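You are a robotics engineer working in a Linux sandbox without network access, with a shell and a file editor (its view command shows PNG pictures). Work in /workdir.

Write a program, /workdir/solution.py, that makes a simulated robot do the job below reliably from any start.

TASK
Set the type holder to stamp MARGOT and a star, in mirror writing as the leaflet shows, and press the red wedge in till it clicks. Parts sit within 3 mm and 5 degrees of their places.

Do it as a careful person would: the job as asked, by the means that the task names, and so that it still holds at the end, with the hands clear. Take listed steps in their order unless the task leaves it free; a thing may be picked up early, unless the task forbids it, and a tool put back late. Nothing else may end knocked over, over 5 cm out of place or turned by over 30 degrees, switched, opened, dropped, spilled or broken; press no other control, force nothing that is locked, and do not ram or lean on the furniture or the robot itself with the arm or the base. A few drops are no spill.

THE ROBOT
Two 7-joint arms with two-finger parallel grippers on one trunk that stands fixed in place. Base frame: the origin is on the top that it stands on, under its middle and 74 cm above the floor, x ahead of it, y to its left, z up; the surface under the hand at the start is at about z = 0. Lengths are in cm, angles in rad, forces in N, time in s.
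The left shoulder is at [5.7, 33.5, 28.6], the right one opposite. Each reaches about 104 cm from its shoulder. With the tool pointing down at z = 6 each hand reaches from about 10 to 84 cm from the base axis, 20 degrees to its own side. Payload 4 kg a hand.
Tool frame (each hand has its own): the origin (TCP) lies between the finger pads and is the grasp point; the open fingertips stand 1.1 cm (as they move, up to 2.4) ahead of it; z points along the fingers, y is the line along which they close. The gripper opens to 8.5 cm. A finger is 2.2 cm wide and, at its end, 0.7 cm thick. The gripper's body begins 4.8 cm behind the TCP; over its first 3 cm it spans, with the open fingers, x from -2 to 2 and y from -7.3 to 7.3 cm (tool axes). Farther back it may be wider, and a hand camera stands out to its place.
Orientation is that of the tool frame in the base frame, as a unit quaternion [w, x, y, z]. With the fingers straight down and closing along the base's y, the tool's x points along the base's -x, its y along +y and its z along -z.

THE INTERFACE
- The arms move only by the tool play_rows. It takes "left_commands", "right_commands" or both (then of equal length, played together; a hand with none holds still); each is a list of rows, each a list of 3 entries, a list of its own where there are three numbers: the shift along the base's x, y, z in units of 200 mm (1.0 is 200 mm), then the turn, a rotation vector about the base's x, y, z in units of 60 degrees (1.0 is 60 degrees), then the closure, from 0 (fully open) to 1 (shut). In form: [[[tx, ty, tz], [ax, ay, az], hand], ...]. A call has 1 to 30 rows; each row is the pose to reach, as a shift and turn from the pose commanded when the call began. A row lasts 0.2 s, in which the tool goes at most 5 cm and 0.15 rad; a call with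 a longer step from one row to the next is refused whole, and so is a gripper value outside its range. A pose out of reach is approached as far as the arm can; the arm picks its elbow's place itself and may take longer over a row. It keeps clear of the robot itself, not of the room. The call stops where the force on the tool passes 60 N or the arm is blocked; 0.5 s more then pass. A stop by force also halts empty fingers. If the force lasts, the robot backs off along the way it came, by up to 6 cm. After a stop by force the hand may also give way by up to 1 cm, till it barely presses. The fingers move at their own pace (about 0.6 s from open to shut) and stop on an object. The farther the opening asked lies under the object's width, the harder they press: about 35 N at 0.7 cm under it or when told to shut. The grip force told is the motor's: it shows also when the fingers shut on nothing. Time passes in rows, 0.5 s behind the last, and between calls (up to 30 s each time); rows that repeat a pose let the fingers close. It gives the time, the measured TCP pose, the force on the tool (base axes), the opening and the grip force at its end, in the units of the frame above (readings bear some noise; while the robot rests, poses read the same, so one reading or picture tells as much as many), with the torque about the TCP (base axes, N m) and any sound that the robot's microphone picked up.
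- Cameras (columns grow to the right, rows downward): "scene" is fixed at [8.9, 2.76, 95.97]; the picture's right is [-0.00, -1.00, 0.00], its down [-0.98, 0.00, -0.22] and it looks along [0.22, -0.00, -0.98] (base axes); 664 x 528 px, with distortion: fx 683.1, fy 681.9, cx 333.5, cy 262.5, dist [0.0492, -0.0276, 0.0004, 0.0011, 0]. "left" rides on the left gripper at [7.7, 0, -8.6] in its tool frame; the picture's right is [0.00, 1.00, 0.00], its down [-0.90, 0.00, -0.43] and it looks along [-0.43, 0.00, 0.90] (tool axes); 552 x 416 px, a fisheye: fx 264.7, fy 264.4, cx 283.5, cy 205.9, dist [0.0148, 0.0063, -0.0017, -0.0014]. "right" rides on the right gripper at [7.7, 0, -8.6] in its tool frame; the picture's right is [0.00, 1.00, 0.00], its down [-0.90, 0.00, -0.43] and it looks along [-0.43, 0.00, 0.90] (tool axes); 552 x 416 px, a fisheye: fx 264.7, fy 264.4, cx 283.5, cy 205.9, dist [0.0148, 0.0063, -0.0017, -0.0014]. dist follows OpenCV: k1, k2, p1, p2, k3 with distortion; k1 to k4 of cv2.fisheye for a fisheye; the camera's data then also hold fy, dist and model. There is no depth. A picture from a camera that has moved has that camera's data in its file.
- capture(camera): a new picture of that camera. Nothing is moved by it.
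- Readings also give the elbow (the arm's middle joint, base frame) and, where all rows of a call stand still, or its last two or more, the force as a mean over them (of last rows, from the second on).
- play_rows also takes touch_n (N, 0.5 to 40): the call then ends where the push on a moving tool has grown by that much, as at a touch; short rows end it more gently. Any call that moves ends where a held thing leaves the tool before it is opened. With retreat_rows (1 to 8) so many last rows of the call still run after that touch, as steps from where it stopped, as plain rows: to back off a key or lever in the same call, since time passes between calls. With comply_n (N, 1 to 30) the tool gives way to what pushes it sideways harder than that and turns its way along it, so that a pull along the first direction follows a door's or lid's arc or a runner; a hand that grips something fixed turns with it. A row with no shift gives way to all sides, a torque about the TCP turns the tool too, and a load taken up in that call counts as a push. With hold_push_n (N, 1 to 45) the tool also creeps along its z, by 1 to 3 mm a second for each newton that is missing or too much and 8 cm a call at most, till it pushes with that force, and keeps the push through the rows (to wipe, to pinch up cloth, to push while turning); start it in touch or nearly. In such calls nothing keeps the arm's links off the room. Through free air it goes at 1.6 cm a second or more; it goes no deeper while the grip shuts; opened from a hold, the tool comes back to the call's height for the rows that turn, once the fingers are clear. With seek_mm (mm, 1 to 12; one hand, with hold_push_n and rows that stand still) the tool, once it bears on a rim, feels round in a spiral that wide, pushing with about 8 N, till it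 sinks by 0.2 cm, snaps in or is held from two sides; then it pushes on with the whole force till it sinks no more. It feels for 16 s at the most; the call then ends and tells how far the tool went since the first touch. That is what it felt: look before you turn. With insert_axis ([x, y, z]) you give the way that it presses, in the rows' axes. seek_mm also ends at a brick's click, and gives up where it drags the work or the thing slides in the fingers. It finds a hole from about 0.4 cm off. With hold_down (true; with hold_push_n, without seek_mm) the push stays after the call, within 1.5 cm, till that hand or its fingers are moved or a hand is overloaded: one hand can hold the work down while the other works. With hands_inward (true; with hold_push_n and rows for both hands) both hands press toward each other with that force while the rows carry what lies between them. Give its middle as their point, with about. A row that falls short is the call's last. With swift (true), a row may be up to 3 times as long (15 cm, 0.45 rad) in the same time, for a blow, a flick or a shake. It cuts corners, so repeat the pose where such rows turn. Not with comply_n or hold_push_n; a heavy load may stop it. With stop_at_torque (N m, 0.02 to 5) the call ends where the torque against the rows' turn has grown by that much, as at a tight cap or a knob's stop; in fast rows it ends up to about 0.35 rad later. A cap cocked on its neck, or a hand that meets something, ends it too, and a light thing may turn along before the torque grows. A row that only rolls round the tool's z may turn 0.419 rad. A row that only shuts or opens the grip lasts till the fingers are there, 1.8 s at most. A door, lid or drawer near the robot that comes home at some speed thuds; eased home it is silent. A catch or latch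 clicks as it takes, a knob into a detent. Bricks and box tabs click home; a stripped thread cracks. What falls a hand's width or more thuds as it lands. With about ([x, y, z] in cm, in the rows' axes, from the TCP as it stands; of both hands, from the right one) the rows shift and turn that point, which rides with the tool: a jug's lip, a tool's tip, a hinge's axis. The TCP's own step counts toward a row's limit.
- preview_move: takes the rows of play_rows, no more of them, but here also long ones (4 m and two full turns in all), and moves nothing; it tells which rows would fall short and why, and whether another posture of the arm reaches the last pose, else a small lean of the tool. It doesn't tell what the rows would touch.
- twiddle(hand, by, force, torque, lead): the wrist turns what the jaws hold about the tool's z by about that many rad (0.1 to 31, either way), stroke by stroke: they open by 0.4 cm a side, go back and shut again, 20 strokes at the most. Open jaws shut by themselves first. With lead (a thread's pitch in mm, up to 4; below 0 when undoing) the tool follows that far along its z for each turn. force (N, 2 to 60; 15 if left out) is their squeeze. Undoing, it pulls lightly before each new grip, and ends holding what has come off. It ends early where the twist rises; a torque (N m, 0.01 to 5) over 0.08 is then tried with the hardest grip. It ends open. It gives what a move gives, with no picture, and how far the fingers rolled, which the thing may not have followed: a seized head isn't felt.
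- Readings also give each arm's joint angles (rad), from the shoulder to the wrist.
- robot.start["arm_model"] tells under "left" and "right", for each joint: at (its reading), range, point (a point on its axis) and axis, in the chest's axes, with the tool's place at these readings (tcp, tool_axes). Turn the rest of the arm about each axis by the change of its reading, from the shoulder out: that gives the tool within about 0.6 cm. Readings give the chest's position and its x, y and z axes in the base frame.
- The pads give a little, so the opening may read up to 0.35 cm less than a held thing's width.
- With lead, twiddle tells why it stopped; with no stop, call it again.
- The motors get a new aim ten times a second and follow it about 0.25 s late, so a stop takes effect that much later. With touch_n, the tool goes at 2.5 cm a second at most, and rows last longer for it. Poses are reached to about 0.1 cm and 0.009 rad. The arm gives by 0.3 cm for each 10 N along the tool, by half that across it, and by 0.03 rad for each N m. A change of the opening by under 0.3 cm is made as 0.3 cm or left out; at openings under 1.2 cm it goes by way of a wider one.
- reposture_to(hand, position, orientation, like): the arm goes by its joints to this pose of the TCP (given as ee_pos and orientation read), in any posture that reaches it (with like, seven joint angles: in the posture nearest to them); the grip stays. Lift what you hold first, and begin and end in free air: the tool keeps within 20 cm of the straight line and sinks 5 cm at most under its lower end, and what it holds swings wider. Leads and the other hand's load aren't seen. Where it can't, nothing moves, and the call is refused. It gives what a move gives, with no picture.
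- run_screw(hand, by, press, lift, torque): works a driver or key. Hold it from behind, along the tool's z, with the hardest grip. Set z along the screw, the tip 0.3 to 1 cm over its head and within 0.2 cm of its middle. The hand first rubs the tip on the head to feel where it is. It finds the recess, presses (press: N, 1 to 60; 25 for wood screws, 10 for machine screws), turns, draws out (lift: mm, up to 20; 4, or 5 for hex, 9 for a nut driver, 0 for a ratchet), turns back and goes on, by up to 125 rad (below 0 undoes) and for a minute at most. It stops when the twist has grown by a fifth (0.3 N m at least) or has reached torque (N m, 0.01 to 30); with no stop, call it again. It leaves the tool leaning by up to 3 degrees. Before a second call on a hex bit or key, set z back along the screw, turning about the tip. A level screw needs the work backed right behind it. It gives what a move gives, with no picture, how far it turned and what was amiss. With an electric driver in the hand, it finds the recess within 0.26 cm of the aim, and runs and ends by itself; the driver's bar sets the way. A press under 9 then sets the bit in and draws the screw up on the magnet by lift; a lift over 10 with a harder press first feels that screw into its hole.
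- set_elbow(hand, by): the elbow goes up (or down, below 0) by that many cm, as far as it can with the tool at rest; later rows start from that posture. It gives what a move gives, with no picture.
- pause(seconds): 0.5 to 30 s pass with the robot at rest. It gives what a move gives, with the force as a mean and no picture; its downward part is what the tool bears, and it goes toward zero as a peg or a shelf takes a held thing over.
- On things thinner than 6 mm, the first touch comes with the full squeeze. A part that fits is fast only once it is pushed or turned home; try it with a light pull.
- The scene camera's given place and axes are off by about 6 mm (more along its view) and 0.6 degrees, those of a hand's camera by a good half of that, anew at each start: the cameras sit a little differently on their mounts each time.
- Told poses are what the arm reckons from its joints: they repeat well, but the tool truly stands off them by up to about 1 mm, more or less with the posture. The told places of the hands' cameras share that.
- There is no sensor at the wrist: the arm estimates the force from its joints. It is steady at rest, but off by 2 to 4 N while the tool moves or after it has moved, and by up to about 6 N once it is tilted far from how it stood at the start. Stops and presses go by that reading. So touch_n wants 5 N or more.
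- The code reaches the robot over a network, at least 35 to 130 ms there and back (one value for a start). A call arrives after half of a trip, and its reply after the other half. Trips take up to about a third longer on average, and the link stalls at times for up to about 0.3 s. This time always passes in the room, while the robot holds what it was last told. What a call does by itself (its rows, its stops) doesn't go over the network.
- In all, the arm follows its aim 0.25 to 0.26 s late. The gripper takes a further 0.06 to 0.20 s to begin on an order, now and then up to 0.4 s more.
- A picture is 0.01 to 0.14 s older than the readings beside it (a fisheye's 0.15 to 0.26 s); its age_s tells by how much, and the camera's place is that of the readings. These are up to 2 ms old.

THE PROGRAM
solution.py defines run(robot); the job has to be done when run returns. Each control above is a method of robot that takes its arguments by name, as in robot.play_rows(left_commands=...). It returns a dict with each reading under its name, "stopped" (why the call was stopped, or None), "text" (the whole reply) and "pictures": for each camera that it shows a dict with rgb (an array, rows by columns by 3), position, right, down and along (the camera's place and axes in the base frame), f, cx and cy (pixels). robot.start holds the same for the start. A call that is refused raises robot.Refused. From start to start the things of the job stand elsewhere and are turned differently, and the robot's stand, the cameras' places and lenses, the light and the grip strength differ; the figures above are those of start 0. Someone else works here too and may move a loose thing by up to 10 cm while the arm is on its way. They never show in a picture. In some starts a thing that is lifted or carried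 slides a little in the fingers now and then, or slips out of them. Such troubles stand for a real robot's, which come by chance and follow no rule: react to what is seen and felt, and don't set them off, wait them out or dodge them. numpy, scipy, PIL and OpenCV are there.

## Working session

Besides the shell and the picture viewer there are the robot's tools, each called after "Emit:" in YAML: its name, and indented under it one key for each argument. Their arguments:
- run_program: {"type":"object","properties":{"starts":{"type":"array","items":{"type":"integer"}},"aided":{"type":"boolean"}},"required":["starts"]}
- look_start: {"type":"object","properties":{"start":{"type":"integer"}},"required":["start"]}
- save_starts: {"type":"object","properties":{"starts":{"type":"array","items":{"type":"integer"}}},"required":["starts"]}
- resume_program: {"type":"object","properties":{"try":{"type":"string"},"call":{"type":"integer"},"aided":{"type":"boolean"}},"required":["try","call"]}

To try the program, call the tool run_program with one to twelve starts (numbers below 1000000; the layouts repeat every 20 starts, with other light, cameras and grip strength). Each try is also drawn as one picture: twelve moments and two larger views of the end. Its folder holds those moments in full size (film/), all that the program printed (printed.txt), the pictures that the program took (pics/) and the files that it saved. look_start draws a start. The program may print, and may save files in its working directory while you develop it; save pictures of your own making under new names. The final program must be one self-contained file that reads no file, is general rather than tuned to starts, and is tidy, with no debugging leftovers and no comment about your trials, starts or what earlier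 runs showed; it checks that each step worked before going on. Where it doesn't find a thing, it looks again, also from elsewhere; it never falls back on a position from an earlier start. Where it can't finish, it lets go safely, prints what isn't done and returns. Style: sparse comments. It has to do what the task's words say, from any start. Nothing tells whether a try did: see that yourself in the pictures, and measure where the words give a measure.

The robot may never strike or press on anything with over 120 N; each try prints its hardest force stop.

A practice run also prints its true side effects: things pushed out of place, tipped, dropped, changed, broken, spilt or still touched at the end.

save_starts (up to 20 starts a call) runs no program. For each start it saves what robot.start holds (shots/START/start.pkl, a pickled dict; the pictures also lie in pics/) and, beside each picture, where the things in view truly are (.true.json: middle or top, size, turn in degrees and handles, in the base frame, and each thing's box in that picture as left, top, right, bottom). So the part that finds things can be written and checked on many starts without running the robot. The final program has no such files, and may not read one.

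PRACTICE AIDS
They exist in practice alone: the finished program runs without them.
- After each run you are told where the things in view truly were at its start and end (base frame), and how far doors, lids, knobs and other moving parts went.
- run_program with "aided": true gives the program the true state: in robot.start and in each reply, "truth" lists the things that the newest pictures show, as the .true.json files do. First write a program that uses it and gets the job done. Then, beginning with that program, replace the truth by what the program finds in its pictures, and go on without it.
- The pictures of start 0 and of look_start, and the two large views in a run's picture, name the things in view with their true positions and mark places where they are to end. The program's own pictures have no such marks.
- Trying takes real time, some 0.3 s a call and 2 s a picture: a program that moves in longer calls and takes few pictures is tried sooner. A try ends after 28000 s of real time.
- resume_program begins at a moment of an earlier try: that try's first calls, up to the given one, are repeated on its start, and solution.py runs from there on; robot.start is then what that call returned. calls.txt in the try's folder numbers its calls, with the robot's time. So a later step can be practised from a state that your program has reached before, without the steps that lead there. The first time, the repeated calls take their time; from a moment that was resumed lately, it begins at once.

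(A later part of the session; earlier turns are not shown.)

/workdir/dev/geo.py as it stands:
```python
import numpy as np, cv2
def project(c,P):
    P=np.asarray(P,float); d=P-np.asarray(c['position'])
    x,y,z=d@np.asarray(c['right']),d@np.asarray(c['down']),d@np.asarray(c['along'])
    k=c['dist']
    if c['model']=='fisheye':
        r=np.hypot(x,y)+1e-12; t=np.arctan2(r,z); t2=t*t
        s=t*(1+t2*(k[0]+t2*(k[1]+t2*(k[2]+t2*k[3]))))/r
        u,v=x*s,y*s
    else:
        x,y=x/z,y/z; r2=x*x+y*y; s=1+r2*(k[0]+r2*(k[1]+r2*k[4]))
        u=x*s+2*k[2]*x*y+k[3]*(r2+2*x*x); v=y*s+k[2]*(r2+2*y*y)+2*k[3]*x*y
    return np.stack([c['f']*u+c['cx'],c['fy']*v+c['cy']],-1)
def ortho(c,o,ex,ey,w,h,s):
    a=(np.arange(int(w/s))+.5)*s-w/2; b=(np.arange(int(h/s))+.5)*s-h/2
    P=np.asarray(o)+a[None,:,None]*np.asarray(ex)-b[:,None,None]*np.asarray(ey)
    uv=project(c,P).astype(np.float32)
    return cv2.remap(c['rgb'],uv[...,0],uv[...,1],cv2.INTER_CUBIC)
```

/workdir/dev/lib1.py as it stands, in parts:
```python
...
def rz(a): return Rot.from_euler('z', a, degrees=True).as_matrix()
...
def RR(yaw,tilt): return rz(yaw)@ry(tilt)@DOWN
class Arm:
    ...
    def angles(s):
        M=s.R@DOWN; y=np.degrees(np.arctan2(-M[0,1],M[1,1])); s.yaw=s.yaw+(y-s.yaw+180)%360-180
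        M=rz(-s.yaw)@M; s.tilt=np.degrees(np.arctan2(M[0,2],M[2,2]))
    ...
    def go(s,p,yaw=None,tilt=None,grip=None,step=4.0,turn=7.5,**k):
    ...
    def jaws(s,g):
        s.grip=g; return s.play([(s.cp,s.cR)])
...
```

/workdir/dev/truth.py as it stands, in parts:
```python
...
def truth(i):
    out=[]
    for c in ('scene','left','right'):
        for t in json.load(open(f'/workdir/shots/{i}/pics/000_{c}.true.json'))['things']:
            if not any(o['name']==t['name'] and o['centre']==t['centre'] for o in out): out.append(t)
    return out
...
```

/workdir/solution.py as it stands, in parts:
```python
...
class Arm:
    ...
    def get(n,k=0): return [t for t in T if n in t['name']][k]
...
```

View /workdir/dev/a.png

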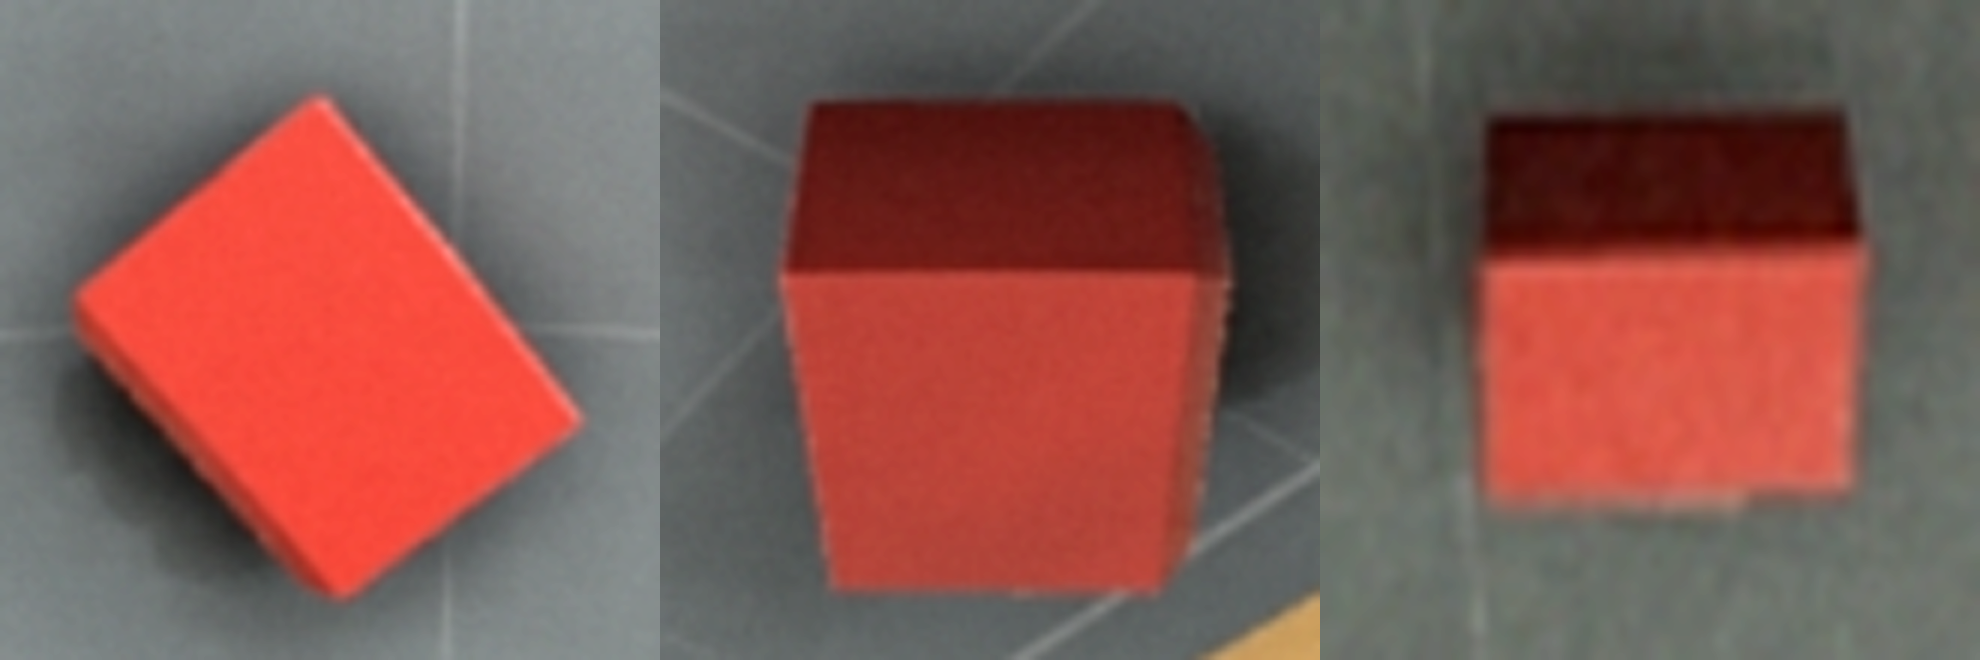

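```bash
cd /workdir; for r in runs/00[3-9]*; do echo $r $(stat -c %y $r/solution.py | cut -c12-19) $(stat -c %y $r/printed.txt| cut -c12-19) $(stat -c %y $r/film| cut -c12-19) $(tail -1 $r/calls.txt) $(ls $r/pics | grep -c png); done
cat dev/lib1.py > solution.py; cat >> solution.py <<'E'
def run(robot):
    a=Arm(robot,'left'); a.yaw=88; a.angles(); a.grip=0.45
    pics=[]
    def snap(n):
        p=a.snap(); p['name']=n; pics.append(p)
        print(n,a.p,a.q,a.f,a.open,a.r['left_finger_force'],[(x['centre'],x['yaw'],x['tilt'],x['foot_top_z']) for x in p['truth'] if 'wedge' in x['name']]); return p
    w=np.array([26.3,-2.6,0]); y=86
    for yaw in (176,86):
        a.go(w+rz(yaw)@[2,0,6],yaw,0); snap('look')
    # chamfered end lies along +yaw: it goes down when the tool tips from -30 to +60
    def tip(tilt): return RR(y,tilt)@[0,0,2.3]
    a.go(w+[0,0,7],y,-30)
    g=w+rz(y)@[-0.45,0,0]+[0,0,0.75]
    a.go(g-tip(-30),step=1,touch_n=7); a.jaws(0.78); snap('grip')
    R0=a.cR; rel=R0.T@(w+[0,0,0.7]-a.cp); print('rel',rel)
    a.go(a.cp+[0,0,3],step=1); snap('lift')
    w2=np.array([24,-10,0])
    a.go(w2+[0,0,4]-RR(y,60)@rel,y,60); snap('turned')
    a.go(w2+[0,0,1.12]-RR(y,60)@rel,step=.3,touch_n=7); snap('down')
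    a.jaws(0.5); a.go(a.cp-RR(y,60)@[0,0,2]+[0,0,4],step=1); snap('off')
    a.go(w2+[0,0,8],y,0); p=snap('above')
    t=[x for x in p['truth'] if 'wedge' in x['name']][0]; c=np.array([*t['centre'][:2],3.75])
    a.go(c,step=1); a.jaws(0.78); a.go(c+[0,0,3.5],step=1); snap('held')
    g=np.array([35.0,5.8-13.13,7.2]); a.go(g,90); a.go([*g[:2],6.0],step=.3); snap('hover')
    for z in (5.5,5.2,5.0,4.8,4.6,4.4,4.2,4.0):
        r=a.go([*g[:2],z],step=.15); print(z,a.p,a.f,r['text'].split('chest axes')[1][60:],[k for k in r if 'sound' in k or 'heard' in k])
        if a.f[2]>25: break
    snap('in'); a.jaws(0.5); a.go(a.cp+[0,0,4],step=1); snap('out')
    pickle.dump(pics,open('pics.pkl','wb'))
E
```

```text
runs/003_start0 16:50:07 16:51:03 16:51:12 33 34.1 s capture 18
runs/004_start0 16:54:34 16:55:47 16:55:56 46 54.5 s play_rows 16
runs/005_start0 16:57:11 16:58:24 16:58:35 46 54.5 s play_rows 0
runs/006_start0 17:01:13 17:03:10 17:03:22 63 66.0 s capture 21
runs/007_start10 17:05:29 17:12:56 17:13:21 158 373.0 s play_rows 3
runs/008_start0 17:14:28 17:22:03 17:22:41 127 229.9 s reposture_to 3
runs/009_start2 17:25:58 17:32:30 17:33:00 140 167.2 s capture 48ls: cannot access 'runs/005_start0/pics': No such file or directory
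```

Emit:
resume_program:
  try: "runs/009_start2"
  call: 140
  aided: true

```text
start 2: the program crashed; ended at 208 s after 36 calls; force stops 0; side effects: none; picture: runs/010_start2/film.png
truly, at the start (base frame, cm): type holder middle [35.0, 5.8, 1.0], turned -90.0 degrees; blank spacer middle [36.4, 31.5, 1.1], turned 104.0 degrees; star type middle [23.4, -17.9, 1.3], turned 55.0 degrees; letter t type middle [26.9, -9.2, 1.3], turned -95.0 degrees; letter o type middle [29.5, 5.8, 1.3], turned -34.0 degrees; letter g type middle [26.3, 14.7, 1.3], turned -52.0 degrees; letter r type middle [42.8, 2.9, 1.3], turned -147.0 degrees; letter a type middle [20.9, -3.1, 1.3], turned -142.0 degrees; letter m type middle [42.1, 15.9, 1.3], turned -151.0 degrees; blank spacer middle [25.2, -28.8, 1.1], turned 75.0 degrees; locking wedge middle [26.3, -2.6, 0.7], turned 86.0 degrees; letter l type middle [43.0, -15.5, 1.3], turned -90.0 degrees; name stamp leaflet middle [59.4, -1.4, 13.3], turned -89.0 degrees; letter k type middle [26.0, 26.5, 1.3], turned -90.0 degrees; brown leather ring middle [43.0, 47.9, 0.5], turned -90.0 degrees; cream leather ring middle [35.5, 47.9, 0.5], turned -90.0 degrees
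truly, at the end (base frame, cm): type holder middle [35.0, 5.8, 1.0], turned -90.0 degrees; star type middle [24.5, -16.9, 1.3], turned 34.0 degrees; letter t type middle [35.0, 5.2, 2.1], turned -90.0 degrees; letter o type middle [35.0, 3.5, 2.1], turned -90.0 degrees; letter g type middle [35.0, 1.6, 2.1], turned -90.0 degrees; letter r type middle [35.0, -0.1, 2.1], turned -90.0 degrees; letter a type middle [35.0, -1.9, 2.1], turned -90.0 degrees; letter m type middle [35.0, -4.0, 2.1], turned -90.0 degrees; blank spacer middle [35.0, -5.8, 1.9], turned 90.0 degrees; locking wedge middle [35.0, -7.4, 2.1], turned 90.0 degrees; letter l type middle [43.0, -15.5, 1.3], turned -90.0 degrees; name stamp leaflet middle [59.4, -1.4, 13.3], turned -89.0 degrees; letter k type middle [26.0, 26.5, 1.3], turned -90.0 degrees
tops so far: 1 []
5.0 [35.03 -7.25  5.04] [0.5 0.3 0.1] 
hardest press of base, trunk or arm so far: 62 N
stops so far: 1 []
4.8 [35.02 -7.25  4.76] [-1.   1.  -0.6] 
hardest press of base, trunk or arm so far: 62 N
stops so far: 1 []
4.6 [35.02 -7.27  4.61] [-0.9 -0.1  2.3] 
hardest press of base, trunk or arm so far: 62 N
stops so far: 1 []
4.4 [35.02 -7.27  4.6 ] [-1.5  0.8  5.6] 
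hardest press of base, trunk or arm so far: 62 N
stops so far: 1 []
4.2 [35.02 -7.28  4.6 ] [-2.2  1.8  9.5] , 1.0]]
hardest press of base, trunk or arm so far: 62 N
stops so far: 1 []
4.0 [35.02 -7.28  4.59] [-3.   2.9 13.4] , 1.0]]
hardest press of base, trunk or arm so far: 62 N
stops so far: 1 []
in [35.02 -7.28  4.59] [ 0.78   0.78  -0.265  1.656  0.281  0.742  0.387] [-3.   2.9 13.4] 2.81 26.3 [([35.0, -7.4, 2.0], 90.0, 1, [0.9, 3.2])]
clock: 208.4
left_ee_pos: [35.0, -7.26, 4.6]
left_orientation: [-0.001, 0.708, -0.706, 0.0]
left_ft_force: [0.2, -0.1, 1.5]
left_mean force: [0.25, -0.15, 1.72]
left_moment: [-0.13, 0.13, 0.01]
left_opening: 4.28
left_finger_force: 0.1
left_joint angles: [0.778, 0.78, -0.267, 1.658, 0.281, 0.742, 0.391]
left_elbow: [27.41, 12.71, 58.61]
right_ee_pos: [44.12, -24.56, 33.99]
right_orientation: [0.001, -0.01, 1.0, 0.003]
right_ft_force: [-1.1, -0.9, 0.4]
right_mean force: [-1.12, -0.95, 0.45]
right_moment: [-0.06, -0.27, 0.01]
right_opening: 8.51
right_finger_force: 0.1
right_joint angles: [-0.398, 0.274, -0.803, 1.52, 0.192, 1.426, 2.749]
right_elbow: [15.78, -37.89, 69.22]
left joints allow a turn about the tool's z of: [3.316, -4.538]
the right upper arm leant on something, up to 15 N
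chest position: [0.0, 0.02, 28.57]
chest axes: [[1.0, 0.0, 0.0], [0.0, 1.0, -0.0002], [0.0, 0.0002, 1.0]]
hardest press of base, trunk or arm so far: 62 N
stops so far: 1 [35.   -7.33  4.  ]
Traceback (most recent call last):
  File "solution.py", line 77, in run
    snap('in'); a.jaws(0.5); a.go(a.cp+[0,0,4],step=1); snap('out')
                ~~~~~~^^^^^
  File "solution.py", line 43, in jaws
    s.grip=g; return s.play([(s.cp,s.cR)])
                     ~~~~~~^^^^^^^^^^^^^^^
  File "solution.py", line 27, in play
    print(r['text'],s.cp); raise RuntimeError('short')
                           ^^^^^^^^^^^^^^^^^^^^^^^^^^^
RuntimeError: short
```

```bash
cd /workdir; head -c 2500 runs/010_start2/printed.txt;  python3 -c "
import cv2,numpy as np,glob
fs=sorted(glob.glob('runs/010_start2/pics/*_left.png'))
print(len(fs))
ims=[cv2.resize(cv2.imread(f)[110:330,173:393],None,fx=2.2,fy=2.2,interpolation=cv2.INTER_CUBIC) for f in fs[-11:]]
ims.append(ims[0]*0)
cv2.imwrite('dev/a.png',np.clip(np.vstack([np.hstack(ims[i:i+4]) for i in (0,4,8)])*1.3,0,255).astype(np.uint8))
"
```

```text
look [24.36 -2.4   6.01] [ 1.042  0.586 -0.061  2.     0.056  0.553 -1.068] [ 0.1  0.2 -0.2] 4.71 0.0 [([26.3, -2.6, 0.7], 86.0, 90, [0.0, 1.4])]
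look [26.55 -0.57  5.98] [ 0.663  0.648 -0.506  2.004  0.529  0.621  0.115] [-0.7  0.8  0. ] 4.71 0.0 [([26.3, -2.6, 0.7], 86.0, 90, [0.0, 1.4])]
grip [26.22 -4.16  2.69] [ 1.011  1.011 -0.384  1.415  0.499  1.326  0.068] [-1.1 -1.2 -0.4] 2.81 31.0 [([26.3, -2.6, 0.7], -171.0, 90, [0.0, 1.4])]
rel [-0.365  0.     2.568]
lift [26.18 -4.14  5.73] [ 1.005  0.958 -0.394  1.412  0.482  1.377  0.084] [ 0.1 -0.4 -0.8] 2.81 31.6 [([26.3, -2.6, 3.7], 175.0, 90, [3.0, 4.4])]
turned [24.19 -7.92  5.58] [ 0.281  1.101 -0.426  2.473  0.735 -0.967  0.635] [0.  0.4 3.6] 2.81 31.4 [([24.0, -9.9, 4.0], 86.0, 0, [2.9, 5.1])]
down [24.17 -7.94  2.7 ] [ 0.295  1.196 -0.394  2.442  0.744 -1.009  0.688] [ 0.9 -0.6  4.9] 2.81 31.5 [([24.0, -10.0, 1.1], 86.0, 0, [0.0, 2.3])]
off [24.28 -6.19  7.68] [ 0.216  1.035 -0.442  2.517  0.777 -0.93   0.607] [ 1.7 -1.7  3.3] 4.28 0.1 [([24.0, -9.9, 1.1], 86.0, 0, [0.0, 2.3])]
above [23.97 -9.97  8.02] [ 0.981  0.675 -0.291  1.742  0.26   0.768  0.244] [ 1.1 -0.9  1. ] 4.28 0.0 [([24.0, -9.9, 1.1], 86.0, 0, [0.0, 2.3])]
held [24.05 -9.84  7.25] [ 0.981  0.686 -0.288  1.752  0.269  0.745  0.237] [-0.5  0.1  0.4] 2.81 25.6 [([24.0, -9.9, 4.7], 85.0, 0, [3.6, 5.8])]
hover [35.01 -7.23  5.97] [ 0.773  0.756 -0.274  1.649  0.272  0.775  0.398] [0.  0.1 0.1] 2.81 25.7 [([35.0, -7.3, 3.4], 90.0, 1, [2.3, 4.6])]
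5.5 [35.06 -7.26  5.48] [-1.3  0.5  1.6] 
hardest press of base, trunk or arm so far: 62 N
stops so far: 1 []
5.2 [35.   -7.26  5.17] [ 0.   0.9 -0.7] 
hardest press of base, trunk or arm so far: 62 N
stops so far: 1 []
5.0 [35.03 -7.25  5.04] [0.5 0.3 0.1] 
hardest press of base, trunk or arm so far: 62 N
stops so far: 1 []
4.8 [35.02 -7.25  4.76] [-1.   1.  -0.6] 
hardest press of base, trunk or arm so far: 62 N
stops so far: 1 []
4.6 [35.02 -7.27  4.61] [-0.9 -0.1  2.3] 
hardest press of base, trunk or arm so far: 62 N
stops so far: 1 []
4.4 [35.02 -7.27  4.6 ] [-1.5  0.8  5.6] 
hardest press of base, trunk or arm so far: 62 N
stops so far: 1 []
4.2 [35.02 -7.28  4.6 ] [-2.2  1.8  9.5] , 1.0]]
hardest press of base, trunk or arm so far: 62 N
stops so far: 1 []
4.0 [35.02 -7.28  4.59] [-3.   2.9 13.4] , 1.0]]
hardest press of base, trunk or arm so far: 62 N
stops so far: 1 []
in [35.02 -7.28  4.59] [ 0.78   0.78  -0.265  1.656  0.281  0.742  0.387] [-3.   2.9 13.4] 2.81 26.3 [([35.0, -7.4, 2.0],12
```

View /workdir/dev/a.png

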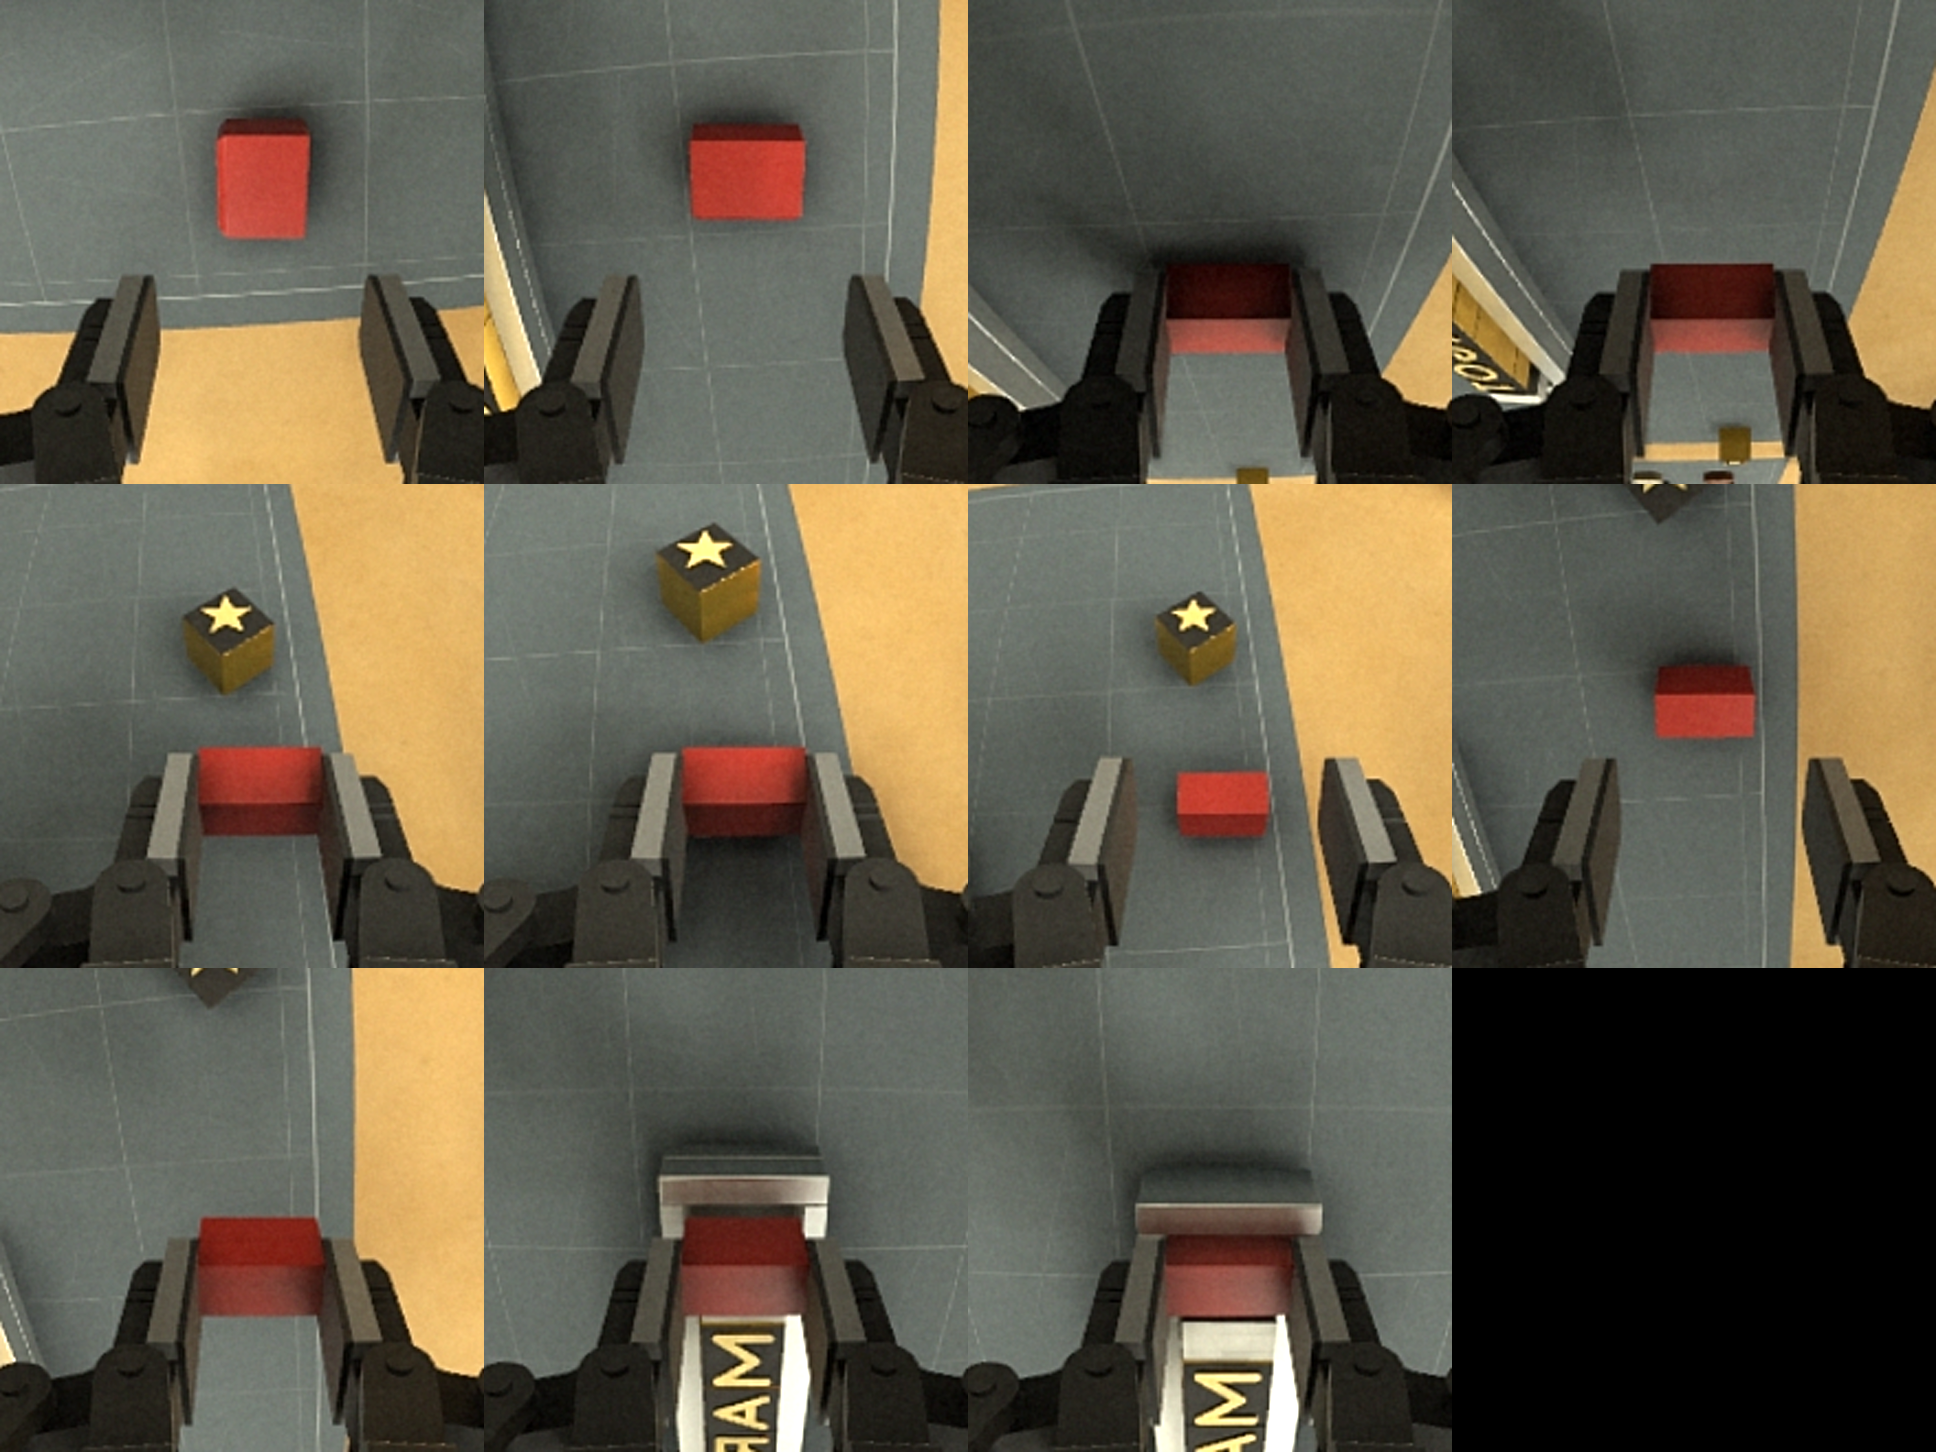

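```bash
cd /workdir; tail -4 runs/010_start2/calls.txt; cat dev/lib1.py > solution.py; cat >> solution.py <<'E'
def run(robot):
    a=Arm(robot,'left'); a.yaw=88; a.angles(); a.grip=0.78
    a.cp=np.array([35.0,-7.33,4.0])
    def tr():
        p=a.snap(); print([(x['name'],x['centre'],x['yaw'],x['tilt'],x['foot_top_z']) for x in p['truth'] if 'wedge' in x['name'] or 'holder' in x['name'] or 'spacer' in x['name']])
    for z in (3.8,3.6,3.4,3.2,3.0,2.8,2.6):
        r=a.go([35,-7.33,z],step=.2,swift=False); print(z,a.p,a.f,r['text'].split('chest axes')[1][60:],'|',r['text'].split('right_elbow')[1].split('chest pos')[0])
        if 'click' in r['text']: print(r['text'],{k:v for k,v in r.items() if k not in('text','truth','pictures')}); break
        if a.f[2]>42: break
    tr()
    a.go([35,-7.33,4.55],swift=False); a.jaws(0.5); a.go(a.cp+[0,0,4],step=1); tr()
E
```

```text
173 205.8 s play_rows
174 206.7 s play_rows
175 206.8 s capture
176 208.4 s play_rows
```

Emit:
resume_program:
  try: "runs/010_start2"
  call: 174
  aided: true

```text
start 2: the program ran to its end; ended at 217 s after 12 calls; force stops 0; side effects: none; picture: runs/011_start2/film.png
truly, at the start (base frame, cm): type holder middle [35.0, 5.8, 1.0], turned -90.0 degrees; blank spacer middle [36.4, 31.5, 1.1], turned 104.0 degrees; star type middle [23.4, -17.9, 1.3], turned 55.0 degrees; letter t type middle [26.9, -9.2, 1.3], turned -95.0 degrees; letter o type middle [29.5, 5.8, 1.3], turned -34.0 degrees; letter g type middle [26.3, 14.7, 1.3], turned -52.0 degrees; letter r type middle [42.8, 2.9, 1.3], turned -147.0 degrees; letter a type middle [20.9, -3.1, 1.3], turned -142.0 degrees; letter m type middle [42.1, 15.9, 1.3], turned -151.0 degrees; blank spacer middle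 [25.2, -28.8, 1.1], turned 75.0 degrees; locking wedge middle [26.3, -2.6, 0.7], turned 86.0 degrees; letter l type middle [43.0, -15.5, 1.3], turned -90.0 degrees; name stamp leaflet middle [59.4, -1.4, 13.3], turned -89.0 degrees; letter k type middle [26.0, 26.5, 1.3], turned -90.0 degrees; brown leather ring middle [43.0, 47.9, 0.5], turned -90.0 degrees; cream leather ring middle [35.5, 47.9, 0.5], turned -90.0 degrees
truly, at the end (base frame, cm): type holder middle [35.0, 5.8, 1.0], turned -90.0 degrees; blank spacer middle [35.0, 7.7, 1.9], turned 90.0 degrees; star type middle [24.5, -16.9, 1.3], turned 34.0 degrees; letter t type middle [35.0, 5.2, 2.1], turned -90.0 degrees; letter o type middle [35.0, 3.4, 2.1], turned -90.0 degrees; letter g type middle [35.0, 1.5, 2.1], turned -90.0 degrees; letter r type middle [35.0, -0.1, 2.1], turned -90.0 degrees; letter a type middle [35.0, -1.9, 2.1], turned -90.0 degrees; letter m type middle [35.0, -4.0, 2.1], turned -90.0 degrees; blank spacer middle [35.0, -5.8, 1.9], turned 90.0 degrees; locking wedge middle [35.0, -7.4, 2.1], turned 90.0 degrees; letter l type middle [43.0, -15.5, 1.3], turned -90.0 degrees; name stamp leaflet middle [59.4, -1.4, 13.3], turned -89.0 degrees
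3.8 [35.03 -7.26  4.58] [-3.8  3.9 17.2] , 1.0]]
hardest press of base, trunk or arm so far: 62 N
stops so far: 1 | : [15.8, -37.91, 69.2]
left joints allow a turn about the tool's z of: [3.316, -4.538]
the right upper arm leant on something, up to 14 N

3.6 [35.01 -7.26  4.47] [-4.2  4.9 19. ] , 1.0]]
heard: snap
hardest press of base, trunk or arm so far: 62 N
stops so far: 1 | : [15.8, -37.91, 69.2]
left joints allow a turn about the tool's z of: [3.316, -4.538]
the right upper arm leant on something, up to 14 N

3.4 [35.01 -7.27  4.44] [-4.8  5.5 22.3] , 1.0]]
hardest press of base, trunk or arm so far: 62 N
stops so far: 1 | : [15.8, -37.91, 69.2]
left joints allow a turn about the tool's z of: [3.316, -4.538]
the right upper arm leant on something, up to 14 N

3.2 [35.03 -7.28  4.37] [-4.6  7.2 25.2] , 1.0]]
hardest press of base, trunk or arm so far: 62 N
stops so far: 1 | : [15.8, -37.91, 69.2]
left joints allow a turn about the tool's z of: [3.316, -4.538]
the right upper arm leant on something, up to 15 N

3.0 [35.03 -7.29  4.37] [-5.2  8.4 29.4] , 1.0]]
hardest press of base, trunk or arm so far: 62 N
stops so far: 1 | : [15.8, -37.91, 69.2]
left joints allow a turn about the tool's z of: [3.316, -4.538]
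the right upper arm leant on something, up to 15 N

2.8 [35.03 -7.29  4.37] [-6.2 10.1 34.4] , 1.0]]
hardest press of base, trunk or arm so far: 62 N
stops so far: 1 | : [15.8, -37.91, 69.2]
left joints allow a turn about the tool's z of: [3.316, -4.538]
the right upper arm leant on something, up to 15 N

2.6 [35.03 -7.29  4.37] [-6.6 10.4 36.8] , 1.0]]
hardest press of base, trunk or arm so far: 62 N
stops so far: 1 | : [15.8, -37.91, 69.2]
left joints allow a turn about the tool's z of: [3.316, -4.538]
the right upper arm leant on something, up to 15 N

[('type holder', [35.0, 5.8, 1.0], -90.0, 0, [0.0, 2.0]), ('blank spacer', [35.0, 7.7, 1.9], 90.0, 0, [0.8, 3.0]), ('blank spacer', [35.0, -5.8, 1.9], 90.0, 0, [0.8, 3.0]), ('locking wedge', [35.0, -7.4, 1.9], 90.0, 0, [0.8, 3.1])]
[('type holder', [35.0, 5.8, 1.0], -90.0, 0, [0.0, 2.0]), ('blank spacer', [35.0, 7.7, 1.9], 90.0, 0, [0.8, 3.1]), ('blank spacer', [35.0, -5.8, 1.9], 90.0, 0, [0.8, 3.1]), ('locking wedge', [35.0, -7.4, 2.1], 90.0, 0, [0.9, 3.2])]
```

```bash
cd /workdir; cat dev/lib1.py > solution.py; cat >> solution.py <<'E'
def run(robot):
    a=Arm(robot,'left'); a.yaw=88; a.angles(); a.grip=0.78
    a.cp=np.array([35.0,-7.33,4.0])
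    def tr():
        p=a.snap(); print([(x['name'],x['centre'],x['yaw'],x['tilt'],x['foot_top_z']) for x in p['truth'] if 'wedge' in x['name']])
    def go(z,x=35):
        r=a.go([x,-7.33,z],step=.2,swift=False); print(z,a.p,a.f,a.open,{k:v for k,v in r.items() if 'heard' in k})
    go(3.4); tr(); go(4.2); tr()
    a.jaws(0.5); print(a.r.get('heard')); tr(); robot.pause(seconds=2); tr()
    a.jaws(0.78)
    for z in (4.4,4.5,4.6,4.7,4.8,5.0): go(z); tr()
    go(4.6); a.jaws(0.5); go(7); tr(); a.jaws(1.0)
    a.go([35,-7.33,5.8],step=.4)
    for z in (5.2,5.0,4.8,4.6): go(z); 
    tr(); go(6); tr()
E
```

```text
(no output)
```

Emit:
resume_program:
  try: "runs/010_start2"
  call: 174
  aided: true

```text
start 2: the program ran to its end; ended at 236 s after 34 calls; force stops 0; side effects: none; picture: runs/012_start2/film.png
truly, at the start (base frame, cm): type holder middle [35.0, 5.8, 1.0], turned -90.0 degrees; blank spacer middle [36.4, 31.5, 1.1], turned 104.0 degrees; star type middle [23.4, -17.9, 1.3], turned 55.0 degrees; letter t type middle [26.9, -9.2, 1.3], turned -95.0 degrees; letter o type middle [29.5, 5.8, 1.3], turned -34.0 degrees; letter g type middle [26.3, 14.7, 1.3], turned -52.0 degrees; letter r type middle [42.8, 2.9, 1.3], turned -147.0 degrees; letter a type middle [20.9, -3.1, 1.3], turned -142.0 degrees; letter m type middle [42.1, 15.9, 1.3], turned -151.0 degrees; blank spacer middle [25.2, -28.8, 1.1], turned 75.0 degrees; locking wedge middle [26.3, -2.6, 0.7], turned 86.0 degrees; letter l type middle [43.0, -15.5, 1.3], turned -90.0 degrees; name stamp leaflet middle [59.4, -1.4, 13.3], turned -89.0 degrees; letter k type middle [26.0, 26.5, 1.3], turned -90.0 degrees; brown leather ring middle [43.0, 47.9,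 0.5], turned -90.0 degrees; cream leather ring middle [35.5, 47.9, 0.5], turned -90.0 degrees
truly, at the end (base frame, cm): type holder middle [35.0, 5.8, 1.0], turned -90.0 degrees; blank spacer middle [35.0, 7.7, 1.9], turned 90.0 degrees; star type middle [24.5, -16.9, 1.3], turned 34.0 degrees; letter t type middle [35.0, 5.2, 2.1], turned -90.0 degrees; letter o type middle [35.0, 3.4, 2.1], turned -90.0 degrees; letter g type middle [35.0, 1.5, 2.1], turned -90.0 degrees; letter r type middle [35.0, -0.1, 2.1], turned -90.0 degrees; letter a type middle [35.0, -1.9, 2.1], turned -90.0 degrees; letter m type middle [35.0, -4.0, 2.1], turned -90.0 degrees; blank spacer middle [35.0, -5.8, 1.9], turned 90.0 degrees; locking wedge middle [35.0, -7.4, 2.1], turned 90.0 degrees; letter l type middle [43.0, -15.5, 1.3], turned -90.0 degrees; name stamp leaflet middle [59.4, -1.4, 13.3], turned -89.0 degrees; letter k type middle [26.0, 26.5, 1.3], turned -90.0 degrees
3.4 [35.01 -7.28  4.45] [-4.   6.5 21.2] 2.81 {'heard': 'snap'}
[('locking wedge', [35.0, -7.4, 1.9], 90.0, 0, [0.8, 3.1])]
4.2 [35.01 -7.28  4.45] [-1.2  2.4  6.4] 2.81 {}
[('locking wedge', [35.0, -7.4, 1.9], 90.0, 0, [0.8, 3.1])]
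None
[('locking wedge', [35.0, -7.4, 1.9], 90.0, 0, [0.8, 3.1])]
[('locking wedge', [35.0, -7.4, 1.9], 90.0, 0, [0.8, 3.1])]
4.4 [35.01 -7.28  4.45] [-0.4  1.2  2.4] 2.81 {}
[('locking wedge', [35.0, -7.4, 1.9], 90.0, 0, [0.8, 3.1])]
4.5 [35.01 -7.28  4.45] [0.  0.6 0.1] 2.81 {}
[('locking wedge', [35.0, -7.4, 1.9], 90.0, 0, [0.8, 3.1])]
4.6 [35.01 -7.28  4.45] [ 0.4  0.  -2.6] 2.81 {}
[('locking wedge', [35.0, -7.4, 1.9], 90.0, 0, [0.8, 3.1])]
4.7 [35.   -7.28  4.45] [ 0.6 -0.3 -5.7] 2.81 {}
[('locking wedge', [35.0, -7.4, 1.9], 90.0, 0, [0.8, 3.1])]
4.8 [35.04 -7.29  4.77] [1.1 2.2 0.4] 2.81 {'heard': 'pop'}
[('locking wedge', [35.0, -7.4, 2.4], 90.0, 0, [1.3, 3.5])]
5.0 [35.04 -7.28  4.99] [-0.3 -0.5 -1. ] 2.81 {}
[('locking wedge', [35.0, -7.4, 2.5], 90.0, 0, [1.4, 3.6])]
4.6 [35.04 -7.3   4.58] [-0.7  0.1  1. ] 2.81 {}
7 [35.07 -7.25  6.99] [-0.3  0.6  0.1] 4.28 {}
[('locking wedge', [35.0, -7.4, 2.1], 90.0, 0, [0.9, 3.2])]
5.2 [35.04 -7.27  5.56] [-0.6  2.6  8.5] 0.0 {}
5.0 [35.05 -7.27  5.55] [-1.   3.1 10.5] 0.0 {}
4.8 [35.05 -7.27  5.54] [-1.6  4.2 14.3] 0.0 {}
4.6 [35.05 -7.27  5.53] [-2.4  5.3 18.1] 0.0 {}
[('locking wedge', [35.0, -7.4, 2.0], 90.0, 1, [0.9, 3.2])]
6 [35.03 -7.23  6.03] [ 0.7  0.7 -0.2] 0.0 {}
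[('locking wedge', [35.0, -7.4, 2.1], 90.0, 0, [0.9, 3.2])]
```

```bash
cd /workdir; cat > dev/pics.py <<'E'
import json,cv2,numpy as np
def load(png):
    c=json.load(open(png[:-4]+'.json')); c['rgb']=cv2.imread(png)[:,:,::-1].copy()
    for k in ('position','right','down','along','dist'): c[k]=np.array(c[k])
    return c
E
cat > dev/t2.py <<'E'
from geo import *; from pics import *; from truth import truth
import pickle,glob
T={t['name']:t for t in truth(0)}
fs=sorted(glob.glob('../runs/004_start0/pics/*_right.png'))[1:]
L=[(load(fs[i]),T[n]) for i,n in ((0,'star type'),(1,'letter o type'),(2,'letter g type'),(3,'letter a type'),(6,'letter r type'),(7,'letter m type'),(9,'letter l type'))]
P=pickle.load(open('../runs/009_start2/pics.pkl','rb')); T2={t['name']:t for t in truth(2)}
L.append((P[10],T2['letter t type'])); L.append((P[20],T2['letter k type']))
L.append((P[1],T2['letter k type']))
ims=[]
for c,t in L:
    a=np.radians(t['yaw']); ex=np.array([np.cos(a),np.sin(a),0]); ey=np.array([-np.sin(a),np.cos(a),0])
    im=ortho(c,[*t['centre'][:2],2.5],ex,ey,3.6,3.6,0.01)[:,:,::-1]
    ims.append(np.clip(im*1.4,0,255).astype(np.uint8))
cv2.imwrite('a.png',np.vstack([np.hstack(ims[:5]),np.hstack(ims[5:])]))
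np.set_printoptions(precision=2,suppress=True,linewidth=200)
for i in range(20):
    d=pickle.load(open(f'../shots/{i}/start.pkl','rb')); tr={t['name']:t for t in truth(i)}
    H=tr['type holder']; a=np.radians(H['yaw']); ex=np.array([np.cos(a),np.sin(a),0]); l=np.array(tr['letter l type']['centre'])-[43,-15.5,0]; l[2]=0
    s=f'{i} '
    for cam in ('scene','right'):
        c=d['pictures'][cam]
        def col(P):
            uv=project(c,np.array(P)).astype(np.float32)[None]; return np.median(cv2.remap(c['rgb'],uv[...,0],uv[...,1],1)[0],0).astype(int)
        g=np.linspace(0,1,30)[:,None]
        s+=f"wood{col(l+[30,-36,0]+g*[15,0,0])} mat{col(l+[26,-5,0]+g*[18,-20,0])} hold{col(np.array(H['centre'])+[0,0,1]+ex*(g*15-2))} hand{col(np.array(H['centre'])+ex*(g*5-13))} wedge{col([np.array(tr['locking wedge']['centre'])+[0,0,.5]])} | "
    print(s)
E
cd dev; python3 t2.py
```

```text
0 wood[139 110  67] mat[62 68 67] hold[100 101  95] hand[85 54 37] wedge[128  44  37] | wood[144 112  69] mat[67 70 70] hold[137 135 129] hand[99 65 49] wedge[139  43  35] | 
1 wood[147 116  73] mat[68 73 73] hold[125 124 118] hand[105  68  52] wedge[147  44  36] | wood[172 135  83] mat[83 86 86] hold[172 168 163] hand[111  68  48] wedge[0 0 0] | 
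2 wood[130  98  56] mat[59 62 56] hold[89 85 73] hand[77 45 27] wedge[129  35  25] | wood[170 131  77] mat[79 83 78] hold[164 161 144] hand[95 60 40] wedge[178  82  72] | 
3 wood[116  86  48] mat[60 61 57] hold[88 84 74] hand[85 52 34] wedge[125  35  26] | wood[161 121  71] mat[86 87 83] hold[163 154 140] hand[105  64  44] wedge[0 0 0] | 
4 wood[167 159 151] mat[67 65 64] hold[109 104  96] hand[92 54 35] wedge[130  50  34] | wood[159 120  72] mat[78 77 72] hold[212 203 191] hand[90 54 36] wedge[0 0 0] | 
5 wood[106  82  51] mat[56 60 62] hold[71 70 67] hand[76 47 32] wedge[103  32  28] | wood[145 115  73] mat[78 85 88] hold[181 184 182] hand[80 53 40] wedge[153  61  55] | 
6 wood[123  95  59] mat[64 66 64] hold[88 84 75] hand[84 51 33] wedge[122  39  31] | wood[0 0 0] mat[0 0 0] hold[0 0 0] hand[0 0 0] wedge[0 0 0] | 
7 wood[141 105  60] mat[63 65 60] hold[105  99  87] hand[66 41 26] wedge[134  38  29] | wood[156 119  70] mat[72 74 69] hold[114 111  99] hand[89 53 33] wedge[147  44  35] | 
8 wood[111  87  51] mat[61 66 64] hold[80 79 71] hand[50 42 35] wedge[110  83  49] | wood[128  99  58] mat[72 76 73] hold[95 93 83] hand[115  79  61] wedge[0 0 0] | 
9 wood[104  79  48] mat[61 65 66] hold[69 67 62] hand[78 48 33] wedge[100  38  35] | wood[131 102  65] mat[76 81 83] hold[102 100  94] hand[107  73  59] wedge[157  59  55] | 
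10 wood[102  76  43] mat[54 55 52] hold[80 76 68] hand[90 60 44] wedge[119  33  25] | wood[115  87  51] mat[61 63 60] hold[107 103  92] hand[58 35 22] wedge[0 0 0] | 
11 wood[152 116  72] mat[71 74 74] hold[110 106  99] hand[102  61  40] wedge[138  44  37] | wood[177 144  88] mat[85 91 90] hold[0 0 0] hand[129  89  67] wedge[170  60  50] | 
12 wood[103  73  42] mat[45 44 42] hold[83 75 68] hand[56 29 16] wedge[96 25 19] | wood[151 111  66] mat[68 69 66] hold[134 126 118] hand[92 53 34] wedge[142  42  33] | 
13 wood[128  98  60] mat[60 60 59] hold[88 86 78] hand[69 43 30] wedge[85 26 15] | wood[163 131  80] mat[80 88 87] hold[218 225 215] hand[74 50 35] wedge[0 0 0] | 
14 wood[107  85  53] mat[51 56 56] hold[79 81 75] hand[76 50 35] wedge[109  34  28] | wood[0 0 0] mat[0 0 0] hold[0 0 0] hand[42 26 18] wedge[0 0 0] | 
15 wood[146 107  61] mat[66 66 61] hold[96 90 79] hand[97 58 36] wedge[140  39  29] | wood[181 141  85] mat[84 88 86] hold[162 160 148] hand[116  75  53] wedge[171  55  44] | 
16 wood[158 123  77] mat[74 78 78] hold[110 107 100] hand[111  71  51] wedge[153  47  38] | wood[189 153  97] mat[ 91  99 100] hold[177 180 177] hand[96 63 46] wedge[186  65  56] | 
17 wood[123  93  56] mat[66 70 67] hold[95 93 85] hand[71 45 32] wedge[134  39  32] | wood[137 101  61] mat[73 74 72] hold[129 122 113] hand[93 56 40] wedge[0 0 0] | 
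18 wood[120  87  48] mat[50 49 44] hold[78 72 62] hand[68 37 21] wedge[110  31  23] | wood[155 119  69] mat[67 67 63] hold[146 143 129] hand[88 53 33] wedge[136  42  32] | 
19 wood[154 122  71] mat[73 77 71] hold[101  98  85] hand[90 58 38] wedge[150  49  36] | wood[177 135  78] mat[85 86 79] hold[162 152 137] hand[0 0 0] wedge[174  57  45] | 
```

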